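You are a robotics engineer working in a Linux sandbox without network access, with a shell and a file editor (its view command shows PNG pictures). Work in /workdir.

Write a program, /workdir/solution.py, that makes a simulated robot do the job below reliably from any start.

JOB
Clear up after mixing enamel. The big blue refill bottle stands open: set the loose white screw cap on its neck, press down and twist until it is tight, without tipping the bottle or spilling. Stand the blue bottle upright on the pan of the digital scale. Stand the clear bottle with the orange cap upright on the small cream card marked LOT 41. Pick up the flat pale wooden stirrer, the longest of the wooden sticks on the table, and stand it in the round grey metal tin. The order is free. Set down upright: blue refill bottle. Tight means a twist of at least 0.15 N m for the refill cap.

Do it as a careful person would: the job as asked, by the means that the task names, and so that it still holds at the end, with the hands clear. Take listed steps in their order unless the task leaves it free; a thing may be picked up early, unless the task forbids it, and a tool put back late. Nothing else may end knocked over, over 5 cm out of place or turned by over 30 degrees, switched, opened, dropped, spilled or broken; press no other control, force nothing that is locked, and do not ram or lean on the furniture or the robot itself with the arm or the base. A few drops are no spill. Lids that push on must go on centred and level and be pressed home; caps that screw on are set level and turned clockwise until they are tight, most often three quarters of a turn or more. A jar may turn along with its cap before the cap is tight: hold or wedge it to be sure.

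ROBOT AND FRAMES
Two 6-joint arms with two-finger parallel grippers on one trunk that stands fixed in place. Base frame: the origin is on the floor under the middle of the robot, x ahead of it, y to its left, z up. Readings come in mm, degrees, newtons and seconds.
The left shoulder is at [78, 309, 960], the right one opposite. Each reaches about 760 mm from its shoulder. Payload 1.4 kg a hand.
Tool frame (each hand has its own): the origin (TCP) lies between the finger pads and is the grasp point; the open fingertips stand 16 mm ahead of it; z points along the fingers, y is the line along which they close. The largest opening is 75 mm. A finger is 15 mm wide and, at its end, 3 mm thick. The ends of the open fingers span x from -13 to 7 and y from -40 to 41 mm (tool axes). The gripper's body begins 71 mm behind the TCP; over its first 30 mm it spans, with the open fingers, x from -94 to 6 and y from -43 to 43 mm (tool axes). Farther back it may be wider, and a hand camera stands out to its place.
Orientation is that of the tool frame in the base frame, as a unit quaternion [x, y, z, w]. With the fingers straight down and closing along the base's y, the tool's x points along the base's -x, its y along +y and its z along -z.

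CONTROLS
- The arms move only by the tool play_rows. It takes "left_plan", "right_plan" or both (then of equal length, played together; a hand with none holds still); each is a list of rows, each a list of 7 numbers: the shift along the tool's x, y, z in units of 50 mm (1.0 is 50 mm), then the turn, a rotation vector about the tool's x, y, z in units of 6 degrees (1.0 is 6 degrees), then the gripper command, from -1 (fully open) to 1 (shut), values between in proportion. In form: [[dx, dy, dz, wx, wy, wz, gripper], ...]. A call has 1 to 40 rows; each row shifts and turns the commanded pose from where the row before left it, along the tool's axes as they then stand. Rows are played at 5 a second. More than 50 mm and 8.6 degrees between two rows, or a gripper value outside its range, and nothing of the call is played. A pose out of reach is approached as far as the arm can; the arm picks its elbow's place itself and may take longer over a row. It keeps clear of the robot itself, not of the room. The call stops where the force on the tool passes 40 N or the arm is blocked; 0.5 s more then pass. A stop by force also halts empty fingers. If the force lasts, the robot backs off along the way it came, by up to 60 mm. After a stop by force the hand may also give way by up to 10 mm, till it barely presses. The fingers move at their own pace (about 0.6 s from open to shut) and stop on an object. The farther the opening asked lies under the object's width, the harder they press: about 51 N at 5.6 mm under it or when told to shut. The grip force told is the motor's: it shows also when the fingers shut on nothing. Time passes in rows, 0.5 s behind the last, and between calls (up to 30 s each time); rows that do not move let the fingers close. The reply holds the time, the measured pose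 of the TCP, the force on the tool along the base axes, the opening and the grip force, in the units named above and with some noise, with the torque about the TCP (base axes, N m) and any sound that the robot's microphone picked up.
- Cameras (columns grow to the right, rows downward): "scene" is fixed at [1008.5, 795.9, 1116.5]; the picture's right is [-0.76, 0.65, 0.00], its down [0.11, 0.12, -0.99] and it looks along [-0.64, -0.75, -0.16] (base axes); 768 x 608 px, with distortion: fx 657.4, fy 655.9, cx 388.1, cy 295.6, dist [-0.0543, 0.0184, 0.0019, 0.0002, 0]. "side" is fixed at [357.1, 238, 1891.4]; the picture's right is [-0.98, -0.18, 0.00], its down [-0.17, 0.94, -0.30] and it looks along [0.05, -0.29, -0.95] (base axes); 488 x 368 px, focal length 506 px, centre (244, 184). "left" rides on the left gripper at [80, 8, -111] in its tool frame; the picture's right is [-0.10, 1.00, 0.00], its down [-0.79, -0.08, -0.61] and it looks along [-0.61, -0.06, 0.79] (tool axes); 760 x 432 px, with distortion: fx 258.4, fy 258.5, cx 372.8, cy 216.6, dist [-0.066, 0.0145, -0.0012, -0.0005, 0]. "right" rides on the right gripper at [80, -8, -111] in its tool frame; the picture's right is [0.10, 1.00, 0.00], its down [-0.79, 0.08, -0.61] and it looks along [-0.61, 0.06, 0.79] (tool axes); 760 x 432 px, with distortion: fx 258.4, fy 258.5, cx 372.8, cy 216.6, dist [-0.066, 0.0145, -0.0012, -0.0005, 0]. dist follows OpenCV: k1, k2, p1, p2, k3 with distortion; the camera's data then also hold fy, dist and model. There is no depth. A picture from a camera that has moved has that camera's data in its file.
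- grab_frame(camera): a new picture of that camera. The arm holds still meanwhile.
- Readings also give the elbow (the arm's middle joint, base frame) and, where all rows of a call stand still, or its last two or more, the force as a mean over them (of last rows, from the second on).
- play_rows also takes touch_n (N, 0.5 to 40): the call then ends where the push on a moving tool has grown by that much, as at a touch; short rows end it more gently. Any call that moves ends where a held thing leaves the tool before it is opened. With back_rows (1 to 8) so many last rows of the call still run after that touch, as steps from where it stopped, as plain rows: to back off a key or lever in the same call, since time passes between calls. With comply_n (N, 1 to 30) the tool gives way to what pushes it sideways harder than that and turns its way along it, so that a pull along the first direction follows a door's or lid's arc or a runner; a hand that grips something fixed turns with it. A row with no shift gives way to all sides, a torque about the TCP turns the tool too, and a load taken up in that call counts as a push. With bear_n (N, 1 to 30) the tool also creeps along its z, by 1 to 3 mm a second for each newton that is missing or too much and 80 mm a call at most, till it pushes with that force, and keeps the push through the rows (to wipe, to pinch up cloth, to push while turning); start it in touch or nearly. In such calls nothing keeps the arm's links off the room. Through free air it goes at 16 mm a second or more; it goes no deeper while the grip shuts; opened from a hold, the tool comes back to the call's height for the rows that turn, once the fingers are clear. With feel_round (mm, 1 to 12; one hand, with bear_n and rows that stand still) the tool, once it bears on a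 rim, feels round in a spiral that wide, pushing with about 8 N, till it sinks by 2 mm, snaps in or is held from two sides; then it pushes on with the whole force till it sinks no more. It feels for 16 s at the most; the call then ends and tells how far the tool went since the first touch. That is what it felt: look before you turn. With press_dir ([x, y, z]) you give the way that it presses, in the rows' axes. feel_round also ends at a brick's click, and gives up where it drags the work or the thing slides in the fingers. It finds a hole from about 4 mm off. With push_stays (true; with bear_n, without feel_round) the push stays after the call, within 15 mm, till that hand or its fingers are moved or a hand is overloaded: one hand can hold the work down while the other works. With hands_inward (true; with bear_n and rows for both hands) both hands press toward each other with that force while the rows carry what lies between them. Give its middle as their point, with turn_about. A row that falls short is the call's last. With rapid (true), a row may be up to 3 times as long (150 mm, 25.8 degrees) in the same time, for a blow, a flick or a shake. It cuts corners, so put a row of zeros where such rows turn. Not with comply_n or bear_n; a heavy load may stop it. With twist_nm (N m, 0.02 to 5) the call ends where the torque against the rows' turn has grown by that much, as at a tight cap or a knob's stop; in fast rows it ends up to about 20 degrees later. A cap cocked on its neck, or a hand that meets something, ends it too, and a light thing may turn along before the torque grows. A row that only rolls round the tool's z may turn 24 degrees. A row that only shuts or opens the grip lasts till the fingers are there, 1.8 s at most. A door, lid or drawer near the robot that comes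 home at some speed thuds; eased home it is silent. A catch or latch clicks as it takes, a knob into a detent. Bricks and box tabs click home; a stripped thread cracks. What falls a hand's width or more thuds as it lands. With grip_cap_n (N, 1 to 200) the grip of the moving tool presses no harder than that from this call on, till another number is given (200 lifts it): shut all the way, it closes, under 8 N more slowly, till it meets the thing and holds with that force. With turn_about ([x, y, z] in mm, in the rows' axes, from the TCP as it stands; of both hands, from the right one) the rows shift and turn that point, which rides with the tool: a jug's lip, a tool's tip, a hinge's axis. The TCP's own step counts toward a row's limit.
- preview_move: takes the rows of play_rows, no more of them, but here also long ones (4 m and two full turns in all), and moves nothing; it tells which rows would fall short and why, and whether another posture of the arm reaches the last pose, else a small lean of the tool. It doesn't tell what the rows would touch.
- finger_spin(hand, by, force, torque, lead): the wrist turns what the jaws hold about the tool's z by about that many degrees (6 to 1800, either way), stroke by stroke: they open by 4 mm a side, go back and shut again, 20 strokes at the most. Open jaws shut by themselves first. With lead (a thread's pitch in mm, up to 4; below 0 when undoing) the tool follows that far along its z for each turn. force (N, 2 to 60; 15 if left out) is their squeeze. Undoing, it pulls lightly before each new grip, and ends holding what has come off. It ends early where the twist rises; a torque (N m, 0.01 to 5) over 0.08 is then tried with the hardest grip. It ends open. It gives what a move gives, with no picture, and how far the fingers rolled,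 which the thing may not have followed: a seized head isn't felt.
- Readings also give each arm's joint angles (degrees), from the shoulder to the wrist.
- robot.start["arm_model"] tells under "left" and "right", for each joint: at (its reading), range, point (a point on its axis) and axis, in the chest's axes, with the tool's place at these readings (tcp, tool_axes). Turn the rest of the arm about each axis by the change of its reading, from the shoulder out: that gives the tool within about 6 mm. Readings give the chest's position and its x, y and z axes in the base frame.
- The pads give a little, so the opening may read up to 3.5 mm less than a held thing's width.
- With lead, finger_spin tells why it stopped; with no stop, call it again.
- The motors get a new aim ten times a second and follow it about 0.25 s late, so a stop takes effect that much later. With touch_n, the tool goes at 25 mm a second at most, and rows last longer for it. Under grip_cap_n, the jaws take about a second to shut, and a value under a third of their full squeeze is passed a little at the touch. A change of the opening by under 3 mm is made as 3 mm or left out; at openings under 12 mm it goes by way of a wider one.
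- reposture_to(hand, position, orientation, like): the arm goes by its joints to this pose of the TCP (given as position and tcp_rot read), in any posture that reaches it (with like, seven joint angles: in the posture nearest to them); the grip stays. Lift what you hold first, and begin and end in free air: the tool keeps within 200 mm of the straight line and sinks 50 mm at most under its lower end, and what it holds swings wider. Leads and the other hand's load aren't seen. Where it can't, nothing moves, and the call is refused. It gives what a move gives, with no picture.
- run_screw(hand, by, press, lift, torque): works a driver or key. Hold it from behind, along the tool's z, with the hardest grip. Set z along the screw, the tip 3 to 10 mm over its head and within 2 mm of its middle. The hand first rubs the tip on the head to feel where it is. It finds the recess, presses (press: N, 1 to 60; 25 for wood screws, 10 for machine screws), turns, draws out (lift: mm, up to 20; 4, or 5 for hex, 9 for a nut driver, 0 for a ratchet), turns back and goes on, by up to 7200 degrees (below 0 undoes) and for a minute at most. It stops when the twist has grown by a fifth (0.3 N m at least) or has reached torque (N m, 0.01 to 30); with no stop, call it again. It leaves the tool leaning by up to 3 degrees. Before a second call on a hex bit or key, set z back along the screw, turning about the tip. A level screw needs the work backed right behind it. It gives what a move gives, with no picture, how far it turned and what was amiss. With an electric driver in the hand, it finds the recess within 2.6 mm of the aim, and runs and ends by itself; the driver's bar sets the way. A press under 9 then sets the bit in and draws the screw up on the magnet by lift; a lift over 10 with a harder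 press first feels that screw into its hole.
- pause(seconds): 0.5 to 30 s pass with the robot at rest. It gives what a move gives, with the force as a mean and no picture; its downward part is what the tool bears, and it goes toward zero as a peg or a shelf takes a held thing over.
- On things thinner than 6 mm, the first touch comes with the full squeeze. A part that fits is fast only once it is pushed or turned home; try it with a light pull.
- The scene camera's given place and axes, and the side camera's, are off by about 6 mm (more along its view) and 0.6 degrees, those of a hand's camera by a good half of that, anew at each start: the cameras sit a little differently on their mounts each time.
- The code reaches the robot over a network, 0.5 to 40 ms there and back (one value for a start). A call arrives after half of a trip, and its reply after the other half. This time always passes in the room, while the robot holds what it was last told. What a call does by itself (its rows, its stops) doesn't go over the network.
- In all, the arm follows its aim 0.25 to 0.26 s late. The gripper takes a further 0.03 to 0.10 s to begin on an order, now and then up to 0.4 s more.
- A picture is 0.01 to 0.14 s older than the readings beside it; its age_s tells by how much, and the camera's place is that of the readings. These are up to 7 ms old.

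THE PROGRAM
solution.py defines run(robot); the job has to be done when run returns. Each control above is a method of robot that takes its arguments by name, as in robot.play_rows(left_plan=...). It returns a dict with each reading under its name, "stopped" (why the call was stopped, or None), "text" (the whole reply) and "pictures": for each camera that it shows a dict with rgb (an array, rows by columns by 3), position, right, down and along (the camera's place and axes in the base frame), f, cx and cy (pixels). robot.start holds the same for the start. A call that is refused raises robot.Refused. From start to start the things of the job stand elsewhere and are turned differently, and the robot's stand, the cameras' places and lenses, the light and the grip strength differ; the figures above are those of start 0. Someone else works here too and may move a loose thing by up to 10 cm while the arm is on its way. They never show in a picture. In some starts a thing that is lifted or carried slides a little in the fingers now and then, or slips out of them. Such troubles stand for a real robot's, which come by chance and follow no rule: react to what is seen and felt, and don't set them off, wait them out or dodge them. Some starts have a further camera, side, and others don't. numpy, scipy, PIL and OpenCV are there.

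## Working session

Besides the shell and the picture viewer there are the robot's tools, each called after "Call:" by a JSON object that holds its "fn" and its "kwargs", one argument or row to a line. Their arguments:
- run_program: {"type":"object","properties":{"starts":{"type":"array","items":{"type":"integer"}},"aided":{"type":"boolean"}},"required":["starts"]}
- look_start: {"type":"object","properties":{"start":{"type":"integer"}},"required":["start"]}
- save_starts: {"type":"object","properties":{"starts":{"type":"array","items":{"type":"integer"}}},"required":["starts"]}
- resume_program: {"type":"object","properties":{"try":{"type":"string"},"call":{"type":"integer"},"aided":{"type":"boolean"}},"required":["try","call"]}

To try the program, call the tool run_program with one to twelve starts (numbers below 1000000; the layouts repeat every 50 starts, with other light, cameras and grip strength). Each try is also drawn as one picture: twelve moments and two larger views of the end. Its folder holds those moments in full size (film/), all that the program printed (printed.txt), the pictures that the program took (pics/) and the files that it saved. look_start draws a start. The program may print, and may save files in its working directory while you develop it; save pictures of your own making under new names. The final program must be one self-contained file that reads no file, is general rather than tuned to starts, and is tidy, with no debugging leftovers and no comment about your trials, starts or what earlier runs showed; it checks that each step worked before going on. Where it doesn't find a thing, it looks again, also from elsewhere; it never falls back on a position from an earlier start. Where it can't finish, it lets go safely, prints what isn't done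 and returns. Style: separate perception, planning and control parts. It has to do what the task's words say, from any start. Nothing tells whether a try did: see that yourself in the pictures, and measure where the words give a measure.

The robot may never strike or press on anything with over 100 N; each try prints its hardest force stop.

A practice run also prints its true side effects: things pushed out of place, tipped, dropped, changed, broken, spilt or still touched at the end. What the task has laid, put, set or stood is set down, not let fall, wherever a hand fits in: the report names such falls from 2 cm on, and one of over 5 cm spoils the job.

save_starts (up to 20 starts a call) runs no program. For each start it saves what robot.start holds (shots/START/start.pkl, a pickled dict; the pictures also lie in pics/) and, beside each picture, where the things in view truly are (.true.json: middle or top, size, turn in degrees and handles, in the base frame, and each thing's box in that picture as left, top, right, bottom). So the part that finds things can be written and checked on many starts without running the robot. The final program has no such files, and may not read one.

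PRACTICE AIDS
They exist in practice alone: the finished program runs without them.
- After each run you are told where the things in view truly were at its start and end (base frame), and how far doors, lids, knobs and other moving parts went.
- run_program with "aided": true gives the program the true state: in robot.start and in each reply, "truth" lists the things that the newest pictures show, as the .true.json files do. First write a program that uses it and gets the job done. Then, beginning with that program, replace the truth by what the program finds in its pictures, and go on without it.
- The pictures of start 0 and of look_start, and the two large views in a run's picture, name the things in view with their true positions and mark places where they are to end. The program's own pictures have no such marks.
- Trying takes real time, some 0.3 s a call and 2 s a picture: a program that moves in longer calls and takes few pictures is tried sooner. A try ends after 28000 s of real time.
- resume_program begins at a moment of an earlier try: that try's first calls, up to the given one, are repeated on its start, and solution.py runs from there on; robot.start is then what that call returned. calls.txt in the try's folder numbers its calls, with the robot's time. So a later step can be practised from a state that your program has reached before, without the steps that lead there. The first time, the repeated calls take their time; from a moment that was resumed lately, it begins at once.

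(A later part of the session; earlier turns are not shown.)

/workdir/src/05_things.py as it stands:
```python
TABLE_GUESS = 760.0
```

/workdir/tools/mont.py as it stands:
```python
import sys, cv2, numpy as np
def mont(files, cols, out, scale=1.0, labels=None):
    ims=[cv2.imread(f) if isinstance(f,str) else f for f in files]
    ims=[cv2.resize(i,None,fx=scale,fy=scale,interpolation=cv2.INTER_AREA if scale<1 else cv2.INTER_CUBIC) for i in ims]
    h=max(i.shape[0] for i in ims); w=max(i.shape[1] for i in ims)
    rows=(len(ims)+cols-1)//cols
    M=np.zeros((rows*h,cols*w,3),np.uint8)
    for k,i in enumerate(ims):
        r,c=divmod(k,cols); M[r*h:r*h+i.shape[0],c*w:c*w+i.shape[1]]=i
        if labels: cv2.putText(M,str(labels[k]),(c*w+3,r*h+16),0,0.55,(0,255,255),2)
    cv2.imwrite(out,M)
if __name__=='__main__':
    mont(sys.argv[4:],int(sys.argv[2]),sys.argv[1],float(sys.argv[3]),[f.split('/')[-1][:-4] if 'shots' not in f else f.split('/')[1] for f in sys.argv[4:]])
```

```bash
cd /workdir; d=$(ls -d runs/* | tail -1); echo $d; cat $d/log.txt | cut -c1-200; tail -2 $d/calls.txt; python3 tools/mont.py view/a.png 3 1 $d/o_*.png
```

```text
runs/011_start5
see white cap [484.3 189.3 760.7] [0.6, 1.0, 0.89]
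see white cap [484.3 189.3 760.7] [0.54, 1.0, 0.95]
[484.3 189.3 760.6] 760.7
down 74.0 [485.9 188.4 781.7] z [ 0.2 -0.3] roll -3.2 F [4.1 0.1 0.3] M [-0.02, 0.0, -0.02] w 55.0 0.0 
down 74.7 [483.9 189.4 780. ] z [ 0.1 -0.1] roll -3.2 F [-0.7 -0.2 -0.2] M [-0.06, 0.01, 0.01] w 55.0 0.1 
down 75.4 [484.2 189.7 779.9] z [ 0.1 -0.1] roll -3.2 F [ 0.8 -0.1  0.5] M [-0.07, 0.02, 0.04] w 55.0 0.0 
down 76.1 [483.7 189.3 779.9] z [0.  0.2] roll -3.2 F [-3.4  0.7 -0.4] M [-0.04, -0.02, -0.07] w 55.0 0.1 
down 76.9 [484.  189.1 778.1] z [0.  0.2] roll -3.2 F [-1.1  1.5  0.9] M [0.01, 0.05, -0.06] w 55.0 0.1 
down 77.6 [486.7 189.6 777.6] z [ 0.5 -0.1] roll -3.3 F [ 0.3 -0.3  0.9] M [0.02, 0.02, -0.02] w 55.0 0.0 
down 78.3 [485.8 189.  776.4] z [ 0.4 -0. ] roll -3.3 F [ 2.9 -0.9  2.3] M [-0.1, 0.09, -0.01] w 55.0 0.1 
down 79.0 [485.4 189.  776.2] z [0.2 0. ] roll -3.3 F [-0.7  0.2  3.1] M [-0.09, 0.02, -0.01] w 55.0 0.0 
down 79.8 [485.9 189.1 776.1] z [ 0.3 -0. ] roll -3.3 F [ 4.9 -1.9  3.3] M [-0.09, 0.08, -0.01] w 55.0 0.1 
shut 82.8 [485.4 188.6 776. ] z [ 0.2 -0.2] roll -3.3 F [ 2.3 -0.4  3.2] M [0.0, 0.03, 0.0] w 28.5 19.0 
up 85.9 [487.8 189.5 915.7] z [ 2.8 -0.6] roll -3.3 F [-2.6  0.2 -1.6] M [0.03, -0.06, 0.02] w 28.5 18.9 
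   true ll cap [493.0, 190.0, 907.0] yaw 90.0 tilt 3 bottle [389.0, 115.0, 826.0] yaw -7.0 tilt 0
held [-0.5  0.3 19. ] [-1.  0.] 0.4 1.0
see blue bottle [383.2 114.6 760.7] [0.42, 0.86, 0.57]
[383.2 114.6 760.8] 760.7
above 93.1 [382.5 114.8 918.3] z [ 0.2 -0.1] roll -3.7 F [ 5.  -3.   0.5] M [-0.02, 0.0, -0.04] w 28.5 19.5 
   true ll cap [387.0, 116.0, 910.0] yaw 75.0 tilt 0 bottle [389.0, 115.0, 826.0] yaw -7.0 tilt 0
see blue bottle [383.2 114.7 760.7] [0.46, 0.57, 0.54]
[382.6 114.6 912.7]
down 94.4 [382.1 115.  917.3] z [ 0.1 -0. ] roll -3.7 F [ 4.8 -2.   0.7] M [0.04, 0.02, 0.01] w 28.5 19.4 
down 95.7 [381.4 115.  916. ] z [-0.  -0.1] roll -3.7 F [ 4.4 -2.   0.2] M [0.06, 0.07, 0.04] w 28.5 19.4 
   true ll cap [387.0, 116.0, 908.0] yaw 75.0 tilt 0 bottle [389.0, 115.0, 826.0] yaw -7.0 tilt 0
down 96.5 [382.4 114.3 915.8] z [ 0.1 -0.1] roll -3.7 F [-1.9  1.4 -0.4] M [0.0, 0.04, -0.01] w 28.5 18.6 
down 97.2 [383.6 113.8 915.6] z [ 0.4 -0.3] roll -3.7 F [-3.5  1.9  0.1] M [0.01, 0.02, 0.0] w 28.5 19.7 
down 97.9 [383.5 113.4 914.9] z [ 0.5 -0.1] roll -3.7 F [ 1.8 -0.8  0.3] M [-0.04, 0.02, -0.04] w 28.5 19.2 
down 98.7 [382.9 115.2 913.2] z [ 0.  -0.1] roll -3.7 F [-5.3  3.4 -0.6] M [0.05, -0.08, -0.02] w 28.5 19.0 
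   true ll cap [388.0, 115.0, 905.0] yaw 75.0 tilt 0 bottle [389.0, 115.0, 826.0] yaw -7.0 tilt 0
down 99.5 [381.9 114.7 911.6] z [-0.1 -0. ] roll -3.7 F [ 2.8 -1.6  2.1] M [0.06, 0.06, 0.04] w 28.5 19.6 
down 100.2 [382.7 114.9 910.3] z [-0.1 -0. ] roll -3.7 F [-1.1  0.9  0.8] M [0.02, 0.0, -0.01] w 28.5 18.9 
down 100.9 [382.8 113.7 909.2] z [0.2 0.1] roll -3.7 F [0.9 0.8 2. ] M [-0.02, 0.01, -0.01] w 28.5 19.4 
down 101.6 [383.2 114.4 907.2] z [0.1 0.1] roll -3.6 F [ 0.6 -0.4  2.4] M [0.06, 0.05, 0.03] w 28.5 18.9 
   true ll cap [388.0, 115.0, 899.0] yaw 75.0 tilt 0 bottle [389.0, 115.0, 826.0] yaw -7.0 tilt 0
down 102.3 [382.6 114.1 904.7] z [0.1 0.1] roll -3.7 F [ 4.4 -1.3  2.5] M [0.07, 0.05, -0.02] w 28.5 18.4 
down 103.1 [382.9 114.8 902.1] z [0.1 0.1] roll -3.6 F [ 0.  -0.3  2.4] M [0.04, 0.08, 0.03] w 28.5 18.8 
down 103.8 [381.5 114.7 899.4] z [-0.3 -0.4] roll -3.6 F [-1.2  0.3  0.5] M [0.03, -0.02, 0.03] w 28.5 19.2 
down 104.5 [381.6 114.4 899.2] z [-0.2 -0.3] roll -3.6 F [ 0.3 -1.2  2.7] M [0.04, -0.05, 0.0] w 28.5 19.1 
   true ll cap [386.0, 114.0, 892.0] yaw 75.0 tilt 0 bottle [386.0, 114.0, 827.0] yaw -7.0 tilt 0
98 104.5 s play_rows
99 104.5 s grab_frame
```

View /workdir/view/a.png

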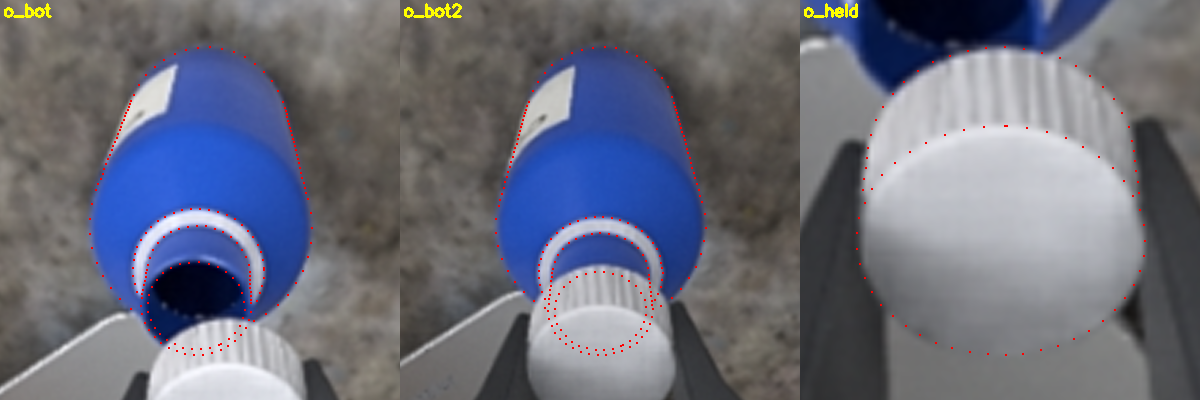

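```bash
cd /workdir && ls && wc -l src/* dev/* && cat src/05_things.py src/10_geometry.py
```

```text
build.sh
cache
dev
pics
runs
shots
solution.py
src
start0
tools
view
       1 src/05_things.py
     218 src/10_geometry.py
     304 src/20_views.py
     203 src/30_things.py
      43 src/35_bench.py
     130 src/50_control.py
       0 dev/__pycache__
      82 dev/ba0.py
      80 dev/base.py
      18 dev/cal1.py
      11 dev/det0.py
      22 dev/e1.py
       3 dev/e2.py
      27 dev/e3.py
   19979 dev/edges.pkl
      17 dev/edges.py
      13 dev/edges2.py
      33 dev/edges3.py
      28 dev/edges4.py
      32 dev/fit0.py
      26 dev/gauge.py
      45 dev/load.py
      44 dev/mounts.npy
      21 dev/refit.py
      25 dev/tri.py
      65 dev/util.py
   21470 totalwc: dev/__pycache__: Is a directory
```

```bash
cd /workdir && cat src/20_views.py
```

```text
# ======================================================================================
# Perception: pictures, and the true poses of the cameras that took them
# ======================================================================================

class Grid:
    """A level raster of square cells; rows run along the base's x, columns along its y."""

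    def __init__(self, low, high, cell):
        self.low, self.cell = np.asarray(low, float), cell
        self.shape = tuple(np.ceil((np.asarray(high) - self.low) / cell).astype(int))

    def points(self):
        return self.xy(np.stack(np.indices(self.shape), -1))

    def xy(self, index):
        return self.low + np.asarray(index) * self.cell

    def filled(self, corners):
        """Ones on the cells within the convex hull of these points."""
        cells = np.rint((corners[:, 1::-1] - self.low[::-1]) / self.cell * 16).astype(np.int32)
        return cv2.fillConvexPoly(np.zeros(self.shape, np.float32), cv2.convexHull(cells), 1.0, shift=4)

    def index(self, xy):
        cells = np.rint((np.asarray(xy)[..., :2] - self.low) / self.cell).astype(int)
        return np.clip(cells[..., 0], 0, self.shape[0] - 1), np.clip(cells[..., 1], 0, self.shape[1] - 1)


class View:
    """One picture with its camera; `pose` starts as told and is corrected later."""

    def __init__(self, picture, side=None, angles=None):
        self.rgb = np.ascontiguousarray(picture["rgb"])
        axes = np.array([picture["right"], picture["down"], picture["along"]]).T
        self.told = pose(Rotation.from_matrix(axes).as_matrix(), picture["position"])
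        self.pose = self.told
        self.focal = np.array([picture["f"], picture.get("fy", picture["f"])])
        self.centre = np.array([picture["cx"], picture["cy"]])
        self.dist = np.array(picture.get("dist", np.zeros(5)), float)
        self.side, self.angles = side, angles
        self.open = np.full(self.rgb.shape[:2], 255, np.uint8)
        self.tints = {}

    def tinted(self, tint=None):
        """The picture as a function of its three colours; without one, their smoothed logarithms."""
        if tint not in self.tints:
            colours = cv2.GaussianBlur(self.rgb.astype(np.float32), (0, 0), 0.7)
            self.tints[tint] = tint(*cv2.split(colours)).astype(np.float32) if tint else np.log(colours + 40)
        return self.tints[tint]

    @property
    def eye(self):
        return self.pose[:3, 3]

    def project(self, points):
        local = place(inverse(self.pose), points)
        xy = local[..., :2] / np.maximum(local[..., 2:], 1e-3)
        x, y = xy[..., 0], xy[..., 1]
        k1, k2, p1, p2, k3 = self.dist
        r2 = np.minimum(x * x + y * y, 4.0)
        skew = np.stack([2 * p1 * x * y + p2 * (r2 + 2 * x * x), p1 * (r2 + 2 * y * y) + 2 * p2 * x * y], -1)
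        skew[r2 >= 4.0] = 0
        pixels = (xy * (1 + r2 * (k1 + r2 * (k2 + r2 * k3)))[..., None] + skew) * self.focal + self.centre
        return np.clip(pixels, -3000, 3000).astype(np.float32)

    def on_level(self, pixels, z):
        """Where the rays through these pixels meet the level z."""
        matrix = np.array([[self.focal[0], 0, self.centre[0]], [0, self.focal[1], self.centre[1]], [0, 0, 1]])
        flat = cv2.undistortPointsIter(np.asarray(pixels, float).reshape(-1, 1, 2), matrix, self.dist,
                                       None, None, (cv2.TERM_CRITERIA_COUNT, 20, 0))[:, 0]
        rays = at_height(flat, 1.0) @ self.pose[:3, :3].T
        return self.eye + rays * ((z - self.eye[2]) / np.minimum(rays[:, 2], -1e-3))[:, None]

    def sample(self, points, image=None):
        """Colours at these points of the room, and which of the points the picture shows."""
        pixels = self.project(points)
        flat = pixels.reshape(-1, 2)
        padded = np.resize(flat, (-(-len(flat) // 1024), 1024, 2))
        image = self.rgb if image is None else image
        values = cv2.remap(image, padded, None, cv2.INTER_LINEAR, borderMode=cv2.BORDER_REPLICATE)
        shown = cv2.remap(self.open, padded, None, cv2.INTER_NEAREST).ravel()[:len(flat)] > 0
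        values = values.reshape(-1, *image.shape[2:])[:len(flat)]
        return values.reshape(pixels.shape[:-1] + image.shape[2:]), shown.reshape(pixels.shape[:-1])

    def cover(self, corners, margin):
        """Mark a convex body as being in the way."""
        corners = corners[place(inverse(self.pose), corners)[:, 2] > 10]
        if len(corners) > 2:
            outline = cv2.convexHull(np.rint(self.project(corners)).astype(np.int32))
            cv2.fillConvexPoly(self.open, outline, 0)
            cv2.polylines(self.open, [outline], True, 0, 2 * margin)

    def cover_balls(self, centres, radii):
        rim = heading(np.linspace(0, 2 * np.pi, 10, endpoint=False))
        for centre, radius in zip(centres, radii):
            ray = unit(centre - self.eye)
            if ray @ self.pose[:3, 2] > 0.25:
                across = unit(np.cross(ray, self.pose[:3, 0]))
                self.cover(centre + radius * rim @ np.array([across, np.cross(ray, across)]), 1)


class Specks:
    """The specks of the table top that a view shows, taken from a rectified copy of it."""

    CELL = 1.2

    def __init__(self, view, table):
        reach = min(2.0 * (view.eye[2] - table), 750.0) if view.side else np.inf
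        low = np.maximum(view.eye[:2] - reach, [-100, -850])
        grid = Grid(low, np.minimum(view.eye[:2] + reach, [950, 850]), self.CELL)
        points = at_height(grid.points(), table)
        grey, shown = view.sample(points, cv2.cvtColor(view.rgb, cv2.COLOR_RGB2GRAY))
        shown &= norm(points[..., :2] - view.eye[:2], axis=-1) < reach
        shown = cv2.erode(shown.astype(np.uint8), np.ones((7, 7), np.uint8))
        column, row, width, height = cv2.boundingRect(shown)
        self.xy, self.looks = np.zeros((0, 2)), np.zeros((0, 128), np.float32)
        if min(width, height) > 20:
            window = np.s_[row:row + height, column:column + width]
            grey = np.ascontiguousarray(grey[window])
            sift = cv2.SIFT_create(2500, contrastThreshold=0.01)
            spots = {spot.pt: spot for spot in sift.detect(grey, np.ascontiguousarray(shown[window]))}
            for spot in spots.values():
                spot.angle = 0
            if spots:
                spots, self.looks = sift.compute(grey, list(spots.values()))
                self.xy = grid.xy(np.array([spot.pt[::-1] for spot in spots]) + [row, column])
        self.rays = unit(place(inverse(view.pose), at_height(self.xy, table)))

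    def shared_with(self, other):
        """Indices of the specks that both show and that lie on one plane."""
        none = np.zeros(0, int), np.zeros(0, int)
        if min(len(self.xy), len(other.xy)) < 20:
            return none
        found = [best for best, second in cv2.BFMatcher().knnMatch(self.looks, other.looks, k=2)
                 if best.distance < 0.8 * second.distance]
        mine, theirs = np.array([(m.queryIdx, m.trainIdx) for m in found], int).reshape(-1, 2).T
        near = norm(self.xy[mine] - other.xy[theirs], axis=1) < 130
        if near.sum() < 25:
            return none
        mine, theirs = mine[near], theirs[near]
        _, agree = cv2.findHomography(self.xy[mine], other.xy[theirs], cv2.RANSAC, 1.5)
        if agree is None or agree.sum() < 25:
            return none
        return mine[agree.ravel() > 0], theirs[agree.ravel() > 0]


def meet_level(cameras, rays, z):
    rays = (cameras[..., :3, :3] @ rays[..., None])[..., 0]
    return cameras[..., :3, 3] + rays * ((z - cameras[..., 2, 3]) / rays[..., 2])[..., None]


def ray_error(cameras, points, rays):
    """By how much (radians) rays of these cameras miss their points."""
    local = ((points - cameras[..., :3, 3])[..., None, :] @ cameras[..., :3, :3])[..., 0, :]
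    return unit(local) - rays


def spread(millimetres, angle):
    return np.array([millimetres] * 3 + [radians(angle)] * 3)


def finger_outline():
    """Points on the open fingers' outline as the hand's camera sees it, with outward normals."""
    z = np.arange(8.0, -45, -2)
    outer = np.interp(-z, [-7.7, 0.3, 10.3, 15.3, 20.3, 45.3], [2.4, 3.76, 5.5, 6.64, 8.48, 18.95])
    inner = np.interp(-z, [-7.7, 5.3, 30.3], [-0.8, -0.76, 0.1])
    edges = [(8.4, y, h, 0, 1, 0) for y, h in zip(outer, z)] + [(8.4, 1.2, 10.75, 0, 0, 1.3)] * 6
    edges += [(-13.7 + 0.8 * h, y, h, 0, -1, 0) for y, h in zip(inner, z) if h > -27]
    edges = np.array(edges) + [0, FULL_OPENING / 2, 0, 0, 0, 0]
    edges = np.vstack([edges, edges * [1, -1, 1, 1, -1, 1]])
    return edges[:, :3], edges[:, 3:]


def tcp_in_camera(views, mount):
    """Where a hand's TCP lies in its camera's frame, from the open fingers' dark outline."""
    steady = np.median([cv2.cvtColor(view.rgb, cv2.COLOR_RGB2GRAY) for view in views], 0)
    steady = np.log(steady + 10).astype(np.float32)
    points, normals = finger_outline()
    camera = copy.copy(views[0])
    camera.pose, best = mount, np.zeros(3)
    for step, count, width in ((1.5, 9, 1.5), (0.6, 4, 0.8), (0.2, 4, 0.6)):
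        shifts = best + np.transpose(combinations(*[np.arange(-count, count + 1) * step] * 3))
        outside, inside = (camera.sample(points + way * normals + shifts[:, None], steady)[0]
                           for way in (width, -width))
        best = shifts[np.clip(outside - inside, -1, 1).mean(1).argmax()]
    return place(inverse(mount), best)


class Calibration:
    """What the readings miss: joint offsets, camera mounts and the table's exact height.

    The speckled table top is the reference. A survey fixes the unknowns and maps the specks;
    each later picture of a hand is located on that map and refreshes its joint offsets.
    """

    OFFSET_SPREAD = radians([0.4, 0.6, 0.3, 2.5, 2.5, 2.5])
    BASE_SPREAD = np.array([7.0, 7.0, 4.0, *radians([0.4, 1.5, 0.01])])
    USUAL_LEVERS = np.array([0, 400, 280, 0, 0, 0])
    GIVE = radians([0, 0.0008, 0.001, 0.003, 0.002, 0.002])
    SLACK = radians([0, 0, 0, 0.15, 0.2, 0.15])

    def __init__(self, arms, start_views):
        self.arms, self.table = arms, TABLE_GUESS
        self.offsets = {side: np.zeros(6) for side in SIDES}
        self.told_mounts = {view.side: inverse(arms[view.side].forward(view.angles)) @ view.told
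                            for view in start_views if view.side}
        self.mounts = dict(self.told_mounts)
        self.general_offsets = dict(self.offsets)
        self.map_points = self.map_looks = None

    def camera(self, side, angles, offsets=None):
        return self.arms[side].forward(angles + self.error(side, angles, offsets)) @ self.mounts[side]

    def error(self, side, angles, offsets=None):
        """What has to be added to the angles as read: the offsets and the sag under the hand's weight."""
        levers = self.arms[side].levers(angles)
        sag = self.GIVE * (levers - self.USUAL_LEVERS) + self.SLACK * np.tanh(levers / 8)
        return sag + (self.offsets[side] if offsets is None else offsets)

    def fit(self, views):
        """Adjust all unknowns so that the views agree on where the specks lie."""
        for view in views:
            if not hasattr(view, "specks"):
                view.specks = Specks(view, self.table)
        ties, mapped = [], [set() for _ in views]
        for a, first in enumerate(views):
            for b, second in enumerate(views[:a]):
                mine, theirs = first.specks.shared_with(second.specks)
                mapped[a].update(mine)
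                mapped[b].update(theirs)
                for k in np.random.default_rng(0).permutation(len(mine))[:36]:
                    ties.append((a, b, *first.specks.rays[mine[k]], *second.specks.rays[theirs[k]]))
        if any(sum(len(m) > 40 for m, v in zip(mapped, views) if v.side == side) < 3 for side in SIDES):
            raise Setback("the hand cameras show too little of the table to calibrate the arms")
        ties = np.array(ties)
        first, second = ties[:, 0].astype(int), ties[:, 1].astype(int)
        scale = np.concatenate([[3.0], np.tile(np.r_[self.OFFSET_SPREAD, spread(3.5, 0.35), self.BASE_SPREAD], 2)]
                               + [spread(0.6, 0.15) if view.side else spread(6, 0.6) for view in views])
        told = np.array([view.told for view in views])
        owned = {side: [k for k, view in enumerate(views) if view.side == side] for side in SIDES}
        angles = {side: np.array([views[k].angles for k in owned[side]]) for side in SIDES}
        tcps = {side: tcp_in_camera([views[k] for k in owned[side]], self.told_mounts[side]) for side in SIDES}

        def unpack(x):
            x = x * scale
            cameras = told.copy()
            for side, own in zip(SIDES, x[1:37].reshape(2, 18)):
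                self.offsets[side], self.mounts[side] = own[:6], self.told_mounts[side] @ nudge(own[6:12])
                self.arms[side].stand = shift(*self.arms[side].base) @ nudge(own[12:])
                cameras[owned[side]] = self.camera(side, angles[side])
            return TABLE_GUESS + x[0], cameras @ nudge(x[37:].reshape(-1, 6))

        def residuals(x):
            table, cameras = unpack(x)
            one, two = cameras[first], cameras[second]
            points = (meet_level(one, ties[:, 2:5], table) + meet_level(two, ties[:, 5:8], table)) / 2
            errors = ray_error(one, points, ties[:, 2:5])[:, :2], ray_error(two, points, ties[:, 5:8])[:, :2]
            fingers = [place(self.mounts[side], tcps[side]) / 0.4 for side in SIDES]
            return np.concatenate([errors[0].ravel() / 0.002, errors[1].ravel() / 0.002, *fingers, x])

        x = np.zeros(len(scale))
        for softness in (30.0, 10.0, 3.0, 1.0, 0.5, 0.5, 0.5):
            errors = residuals(x)
            slopes = np.array([(residuals(x + 1e-4 * step) - errors) / 1e-4 for step in np.eye(len(x))])
            weights = 1 / (1 + (errors / softness) ** 2)
            weights[-len(x) - 6:] = 1
            x -= np.linalg.solve((slopes * weights) @ slopes.T, slopes @ (weights * errors))
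        self.cost = (np.log1p((errors[:-len(x) - 6] / 0.5) ** 2).sum() / 4, (x[37:] ** 2).sum(), (x[:37] ** 2).sum()); self.x = x
        self.table, cameras = unpack(x)
        self.general_offsets = dict(self.offsets)
        for view, camera in zip(views, cameras):
            view.pose = camera
        kept = [(view, sorted(indices)) for view, indices in zip(views, mapped) if view.side and indices]
        self.map_points = np.concatenate([meet_level(v.pose, v.specks.rays[k], self.table) for v, k in kept])
        self.map_looks = np.concatenate([v.specks.looks[k] for v, k in kept])

    def locate(self, view):
        """Correct a hand's view, and that arm's joint offsets, by the specks that it shows."""
        side, general = view.side, self.general_offsets[view.side]
        view.pose = self.camera(side, view.angles, general)
        specks = Specks(view, self.table)
        mine, theirs = [], []
        for k, near in enumerate(cKDTree(self.map_points[:, :2]).query_ball_point(specks.xy, 14)):
            if near:
                unlike = norm(self.map_looks[near] - specks.looks[k], axis=1)
                if unlike.min() < 210:
                    mine.append(k)
                    theirs.append(near[unlike.argmin()])
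        points, rays, scale = self.map_points[theirs], specks.rays[mine], radians(0.4)

        def residuals(x):
            errors = ray_error(self.camera(side, view.angles, general + x * scale), points, rays)
            return np.concatenate([errors[:, :2].ravel() / 0.002, x])

        found = False
        if len(mine) >= 20:
            x = np.zeros(6)
            for softness in (5.0, 1.0):
                fit = least_squares(residuals, x, loss="cauchy", f_scale=softness)
                x = fit.x
            view.support = int((norm(fit.fun[:-6].reshape(-1, 2), axis=1) < 2).sum())
            found = view.support >= 15
        self.offsets[side] = general + x * scale if found else general
        view.pose = self.camera(side, view.angles)
        return found
```

```bash
cd /workdir && cat src/30_things.py src/35_bench.py
```

```text
# ======================================================================================
# Perception: the things, found by their colour and then fitted by their outline
# ======================================================================================

def rings(*profile):
    """Corner points of a round convex part, from pairs of radius and height."""
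    rim = heading(np.linspace(0, 2 * np.pi, 48, endpoint=False))
    return np.vstack([at_height(radius * rim, z) for radius, z in profile])


def slab(length, width, corner, *heights):
    """Corner points of a box with rounded upright edges."""
    rim = heading((np.arange(32) + 0.5) * np.pi / 16)
    xy = np.sign(rim) * (np.array([length, width]) / 2 - corner) + corner * rim
    return np.vstack([at_height(xy, z) for z in heights])


def ramp(value, low, high):
    return np.clip((value - low) / (high - low), 0, 1)


def blueness(red, green, blue):
    return ramp((blue - np.maximum(red, green)) / (blue + 15), 0.15, 0.35)


def orangeness(red, green, blue):
    hue = (green - blue) / np.maximum(red - blue, 1)
    return ramp((red - blue) / (red + 15), 0.45, 0.6) * ramp(hue, 0.08, 0.18) * ramp(hue, 0.68, 0.55)


def whiteness(red, green, blue):
    return np.log(np.minimum(np.minimum(red, green), blue) + 10)


def creaminess(red, green, blue):
    return np.log(red + green + 20)


def woodiness(red, green, blue):
    hue = (green - blue) / np.maximum(red - blue, 1)
    return ramp((red - blue) / (red + 15), 0.15, 0.4) * ramp(hue, 0.35, 0.5) * np.log(np.maximum(red + green, 80) / 80)


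def darkness(red, green, blue):
    return -np.log(np.maximum(np.maximum(red, green), blue) + 10)


def smoothness(red, green, blue):
    grey = np.log(red + green + blue + 30)
    specks = cv2.GaussianBlur(grey, (0, 0), 1.0) - cv2.GaussianBlur(grey, (0, 0), 2.2)
    return ramp(cv2.blur(np.abs(specks), (5, 5)), 0.016, 0.004)


class Shape:
    """A kind of thing; its frame has its origin in the middle of its foot.

    `parts` are convex, the lowest first. `slices` are level cuts through it that show its
    `tint` by at least `contrast` more than what lies around them.
    """

    def __init__(self, name, parts, tint, slices, contrast, yaws=1):
        self.name, self.parts, self.tint, self.slices = name, parts, tint, slices
        self.contrast, self.yaws = contrast, yaws
        self.points = np.vstack(parts)
        self.height = self.points[:, 2].max()
        self.radius = norm(self.points[:, :2], axis=1).max()

    def outline(self, view, frame):
        """Own points on the visible outline, their pixels and the outward normals there."""
        found, covers = [], []
        for part in self.parts[::-1]:
            pixels = view.project(place(frame, part))
            order = cv2.convexHull(pixels, returnPoints=False)[:, 0]
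            order = np.append(order, order[0])
            along = np.concatenate([[0], np.cumsum(norm(np.diff(part[order], axis=0), axis=1))])
            marks = np.arange(0, along[-1], max(along[-1] / 90, 2.0))
            points, ahead = (np.transpose([np.interp(marks + lead, along, c) for c in part[order].T])
                             for lead in (0.0, 0.2))
            here = view.project(place(frame, points))
            tangents = unit(view.project(place(frame, ahead)) - here + 1e-9)
            free = [all(cv2.pointPolygonTest(cover, tuple(map(float, p)), True) < -1 for cover in covers) for p in here]
            found.append(np.hstack([points, here, tangents[:, ::-1] * [1, -1]])[free])
            covers.append(pixels[order])
        return np.split(np.vstack(found), [3, 5], axis=1)


BOTTLE_PARTS = [rings((24, 0), (28, 4.5), (28, 94.5), (14, 115.5)), rings((15, 115.5), (15, 117))]
BOTTLE_SLICES = [rings((26, 3)), rings((27, 92))]
OPEN_BOTTLE = Shape("blue bottle", BOTTLE_PARTS + [rings((11.7, 117), (11.7, 133)), rings((10.3, 133))],
                    blueness, BOTTLE_SLICES, 0.25)
BOTTLE = Shape("blue bottle", BOTTLE_PARTS + [rings((15, 120), (15, 136))], blueness, BOTTLE_SLICES, 0.25)
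CAP = Shape("white cap", [rings((15, 0.5), (15, 16)), rings((15, 16))], whiteness, [rings((15, 16))], 0.25)
HARDENER = Shape("clear bottle", [rings((19, 1), (19, 74.5), (11, 92)), rings((13.3, 92.5), (13.3, 110.7))],
                 orangeness, [rings((13.5, 110)), rings((13.5, 98))], 0.3)
TIN = Shape("tin", [rings((25.7, 0), (25.7, 70)), rings((24.4, 70))], darkness, [rings((25, 70))], 0.3)
CARD = Shape("card", [slab(130, 90, 0.1, 0.5)], creaminess, [slab(130, 90, 0.1, 0.5)], 0.15, yaws=24)
SCALE = Shape("scale", [slab(220, 169, 21, 17.5)], smoothness, [slab(212, 162, 20, 18)], 0.3, yaws=24)
STIRRER = Shape("stirrer", [slab(139, 8.2, 0.1, 2.5, 3.5)], woodiness, [slab(140, 9, 0.1, 3)], 0.25, yaws=60)


def level_picture(views, tint, grid, z):
    """The views' mean tint on the level z, and where any of them shows it."""
    total, weight = np.zeros(grid.shape, np.float32), np.zeros(grid.shape, np.float32)
    coarse = Grid(grid.low + 1.5 * grid.cell, grid.xy(grid.shape) + 2 * grid.cell, 4 * grid.cell)
    points = at_height(coarse.points(), z)
    for view in views:
        offsets = points - view.eye
        steep = -offsets[..., 2] / norm(offsets, axis=-1)
        worth = ramp(steep, 0.3, 0.55) * (place(inverse(view.pose), points)[..., 2] > 30) / norm(offsets, axis=-1)
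        fine = cv2.resize(np.dstack([view.project(points), worth]).astype(np.float32), None, fx=4, fy=4)
        fine = fine[:grid.shape[0], :grid.shape[1]]
        pixels = np.ascontiguousarray(fine[..., :2])
        worth = fine[..., 2] * cv2.remap(view.open, pixels, None, cv2.INTER_NEAREST)
        total += worth * cv2.remap(view.tinted(tint), pixels, None, cv2.INTER_LINEAR)
        weight += worth
    return total / np.maximum(weight, 1e-6), (weight > 1e-3).astype(np.float32)


def candidates(shape, views, level, region, count):
    """The poses in a convex region at which the shape's slices stand out most, with their contrast."""
    margin = shape.radius + 15
    grid = Grid(region.min(0) - margin, region.max(0) + margin, np.clip(shape.radius / 25, 2.0, 4.0))
    half = int(margin / grid.cell)
    patch = Grid([-half * grid.cell] * 2, [(half + 0.5) * grid.cell] * 2, grid.cell)
    band = cv2.getStructuringElement(cv2.MORPH_ELLIPSE, (9, 9))
    yaws = np.arange(shape.yaws) * np.pi / shape.yaws
    scores = np.zeros((shape.yaws,) + grid.shape, np.float32)
    for cut in shape.slices:
        tint, shown = level_picture(views, shape.tint, grid, level + cut[0, 2])
        for k, yaw in enumerate(yaws):
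            inner = patch.filled(cut @ turn(2, yaw).T)
            outer = cv2.dilate(inner, band) - inner
            inner = cv2.erode(inner, np.ones((3, 3))) if inner.sum() > 500 else inner
            means = []
            for kernel in (inner / inner.sum(), outer / outer.sum()):
                share = cv2.filter2D(shown, -1, kernel)
                means.append(np.where(share > 0.45, cv2.filter2D(tint * shown, -1, kernel) / (share + 1e-6), np.nan))
            scores[k] += np.nan_to_num(means[0] - means[1]) / len(shape.slices)
    best, found = scores.max(0) * grid.filled(region), []
    while len(found) < count and best.max() > shape.contrast:
        row, column = np.unravel_index(best.argmax(), best.shape)
        frame = pose(turn(2, yaws[scores[:, row, column].argmax()]), at_height(grid.xy([row, column]), level))
        found.append((frame, float(best[row, column])))
        cv2.circle(best, (int(column), int(row)), int(max(30, shape.radius / 2) / grid.cell), 0, -1)
    return found


def edge_profiles(shape, view, frame, spans):
    """Edge strength across the outline, and how each outline point moves with the thing."""
    points, pixels, normals = shape.outline(view, frame)
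    moved = view.project(place(frame @ nudge(0.01 * np.diag(spans)), points))
    slopes = ((moved - pixels) * normals).sum(-1).T / 0.01
    across = pixels[:, None] + normals[:, None] * (np.arange(-EDGE_REACH - 1, EDGE_REACH + 2)[:, None] / 2)
    across = across.astype(np.float32)
    colours = cv2.remap(view.tinted(), across, None, cv2.INTER_LINEAR, borderMode=cv2.BORDER_REPLICATE)
    shown = cv2.remap(view.open, across, None, cv2.INTER_NEAREST) > 0
    steps = norm(colours[:, 2:] - colours[:, :-2], axis=-1)
    strength = np.where(shown[:, 1:-1], steps / (steps + 0.12), 0.25)
    usable = shown[:, EDGE_REACH - 3:EDGE_REACH + 6].all(1)
    return strength[usable].astype(np.float32), slopes[usable], len(points)


EDGE_REACH = 80


def fit_outline(shape, views, frame, spans):
    """Shift and turn a thing within `spans` till its outline lies on the pictures' edges.

    Returns its pose, how clearly the edges stand out there and how many outlines' worth was seen.
    """
    trials = np.random.default_rng(0).uniform(-1, 1, (900, 6)) * (np.asarray(spans) > 0)
    trials[0] = 0
    spacing = 2 / len(trials) ** (1 / np.count_nonzero(spans))
    for part in (1.0, 0.5, 0.25, 0.1, 0.04):
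        seen = [edge_profiles(shape, view, frame, part * spans) for view in views]
        strength, slopes = (np.vstack([one[k] for one in seen]) for k in (0, 1))
        if len(strength) < 12:
            return frame, 0.0, 0.0
        blur = max(0.5, 0.5 * spacing * float(np.median(norm(slopes, axis=1))))
        smooth = cv2.GaussianBlur(strength, (2 * int(3 * blur) + 1, 1), blur)
        places = np.clip(EDGE_REACH + 2 * trials @ slopes.T, 0, 2 * EDGE_REACH).astype(np.float32)
        rows = np.broadcast_to(np.arange(len(slopes), dtype=np.float32), places.shape)
        scores = cv2.remap(smooth, places, np.ascontiguousarray(rows), cv2.INTER_LINEAR).mean(1)
        frame = frame @ nudge(trials[scores.argmax()] * part * spans)
    beside = np.median(strength[:, EDGE_REACH - 30:EDGE_REACH + 31].mean(0))
    return frame, float(scores.max() - beside), sum(len(one[0]) / one[2] for one in seen)


def best_views(shape, views, frame, count=5):
    """The views that show most of a thing, nearest first."""
    points = place(frame, shape.points[::4])
    worth = [view.sample(points)[1].mean() ** 2 * (view.focal[0] / norm(view.eye - points.mean(0))) for view in views]
    return [views[k] for k in np.argsort(worth)[::-1][:count] if worth[k] > 0.35 * max(worth) > 0]


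def find(shape, views, level, region, count=8):
    """The pose of the thing that stands or lies in this region, or None."""
    spans = np.array([7, 7, 0, 0, 0, radians(6) * (shape.yaws > 1)])
    fits = []
    for frame, contrast in candidates(shape, views, level, region, count):
        frame, clarity, seen = fit_outline(shape, best_views(shape, views, frame), frame, spans)
        fits.append((clarity, seen, contrast, frame))
    return fits
def bare_table(views, grid, level):
    """For each view, the cells where its specks match those of another view: bare table."""
    points, shades, slopes = at_height(grid.points(), level), [], []
    for view in views:
        shade, shown = view.sample(points, view.tinted(creaminess))
        shown &= norm(points[..., :2] - view.eye[:2], axis=-1) < 2.6 * (view.eye[2] - level)
        down, across = np.gradient(cv2.GaussianBlur(shade, (0, 0), 0.7))
        slope = (down + 1j * across).astype(np.complex64)
        slopes.append(slope / (np.abs(slope) + 0.003) * shown)
    bare = np.zeros((len(views),) + grid.shape, np.uint8)
    for a, first in enumerate(views):
        for b, second in enumerate(views[:a]):
            if norm(first.eye - second.eye) > 40:
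                alike = cv2.blur((slopes[a] * slopes[b].conj()).real, (9, 9))
                both = slopes[a] * slopes[b]
                one_way = np.hypot(cv2.blur(both.real, (9, 9)), cv2.blur(both.imag, (9, 9)))
                alike = ((alike - 0.6 * one_way) > THR).astype(np.uint8)
                alike = cv2.morphologyEx(alike, cv2.MORPH_OPEN, np.ones((5, 5), np.uint8))
                bare[a] |= alike
                bare[b] |= alike
    disc = cv2.getStructuringElement(cv2.MORPH_ELLIPSE, (11, 11))
    return np.array([cv2.erode(cv2.dilate(seen, np.ones((3, 3))), disc, borderValue=0) for seen in bare])


def clutter_heights(views, bare, fine, grid, level):
    """How tall something may be on each cell, given that no sight line to bare table is blocked."""
    heights, xy = np.full(grid.shape, UNSEEN_HEIGHT), grid.points()
    for view, seen in zip(views, bare):
        for z in np.arange(0.0, UNSEEN_HEIGHT, 3.0):
            behind = view.eye[:2] + (xy - view.eye[:2]) * (view.eye[2] - level) / (view.eye[2] - level - z)
            heights[(heights > z) & (seen[fine.index(behind)] > 0)] = z
    return heights

UNSEEN_HEIGHT = 150.0
THR=0.42


def table_outline(bare, grid):
    """The corners of the convex table top, as far as it was seen."""
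    seen = cv2.morphologyEx(bare.max(0), cv2.MORPH_CLOSE, np.ones((15, 15), np.uint8))
    _, labels, stats, _ = cv2.connectedComponentsWithStats(seen)
    cells = np.argwhere(labels == 1 + stats[1:, cv2.CC_STAT_AREA].argmax()).astype(np.int32)
    return grid.xy(cv2.convexHull(cells)[:, 0])
```

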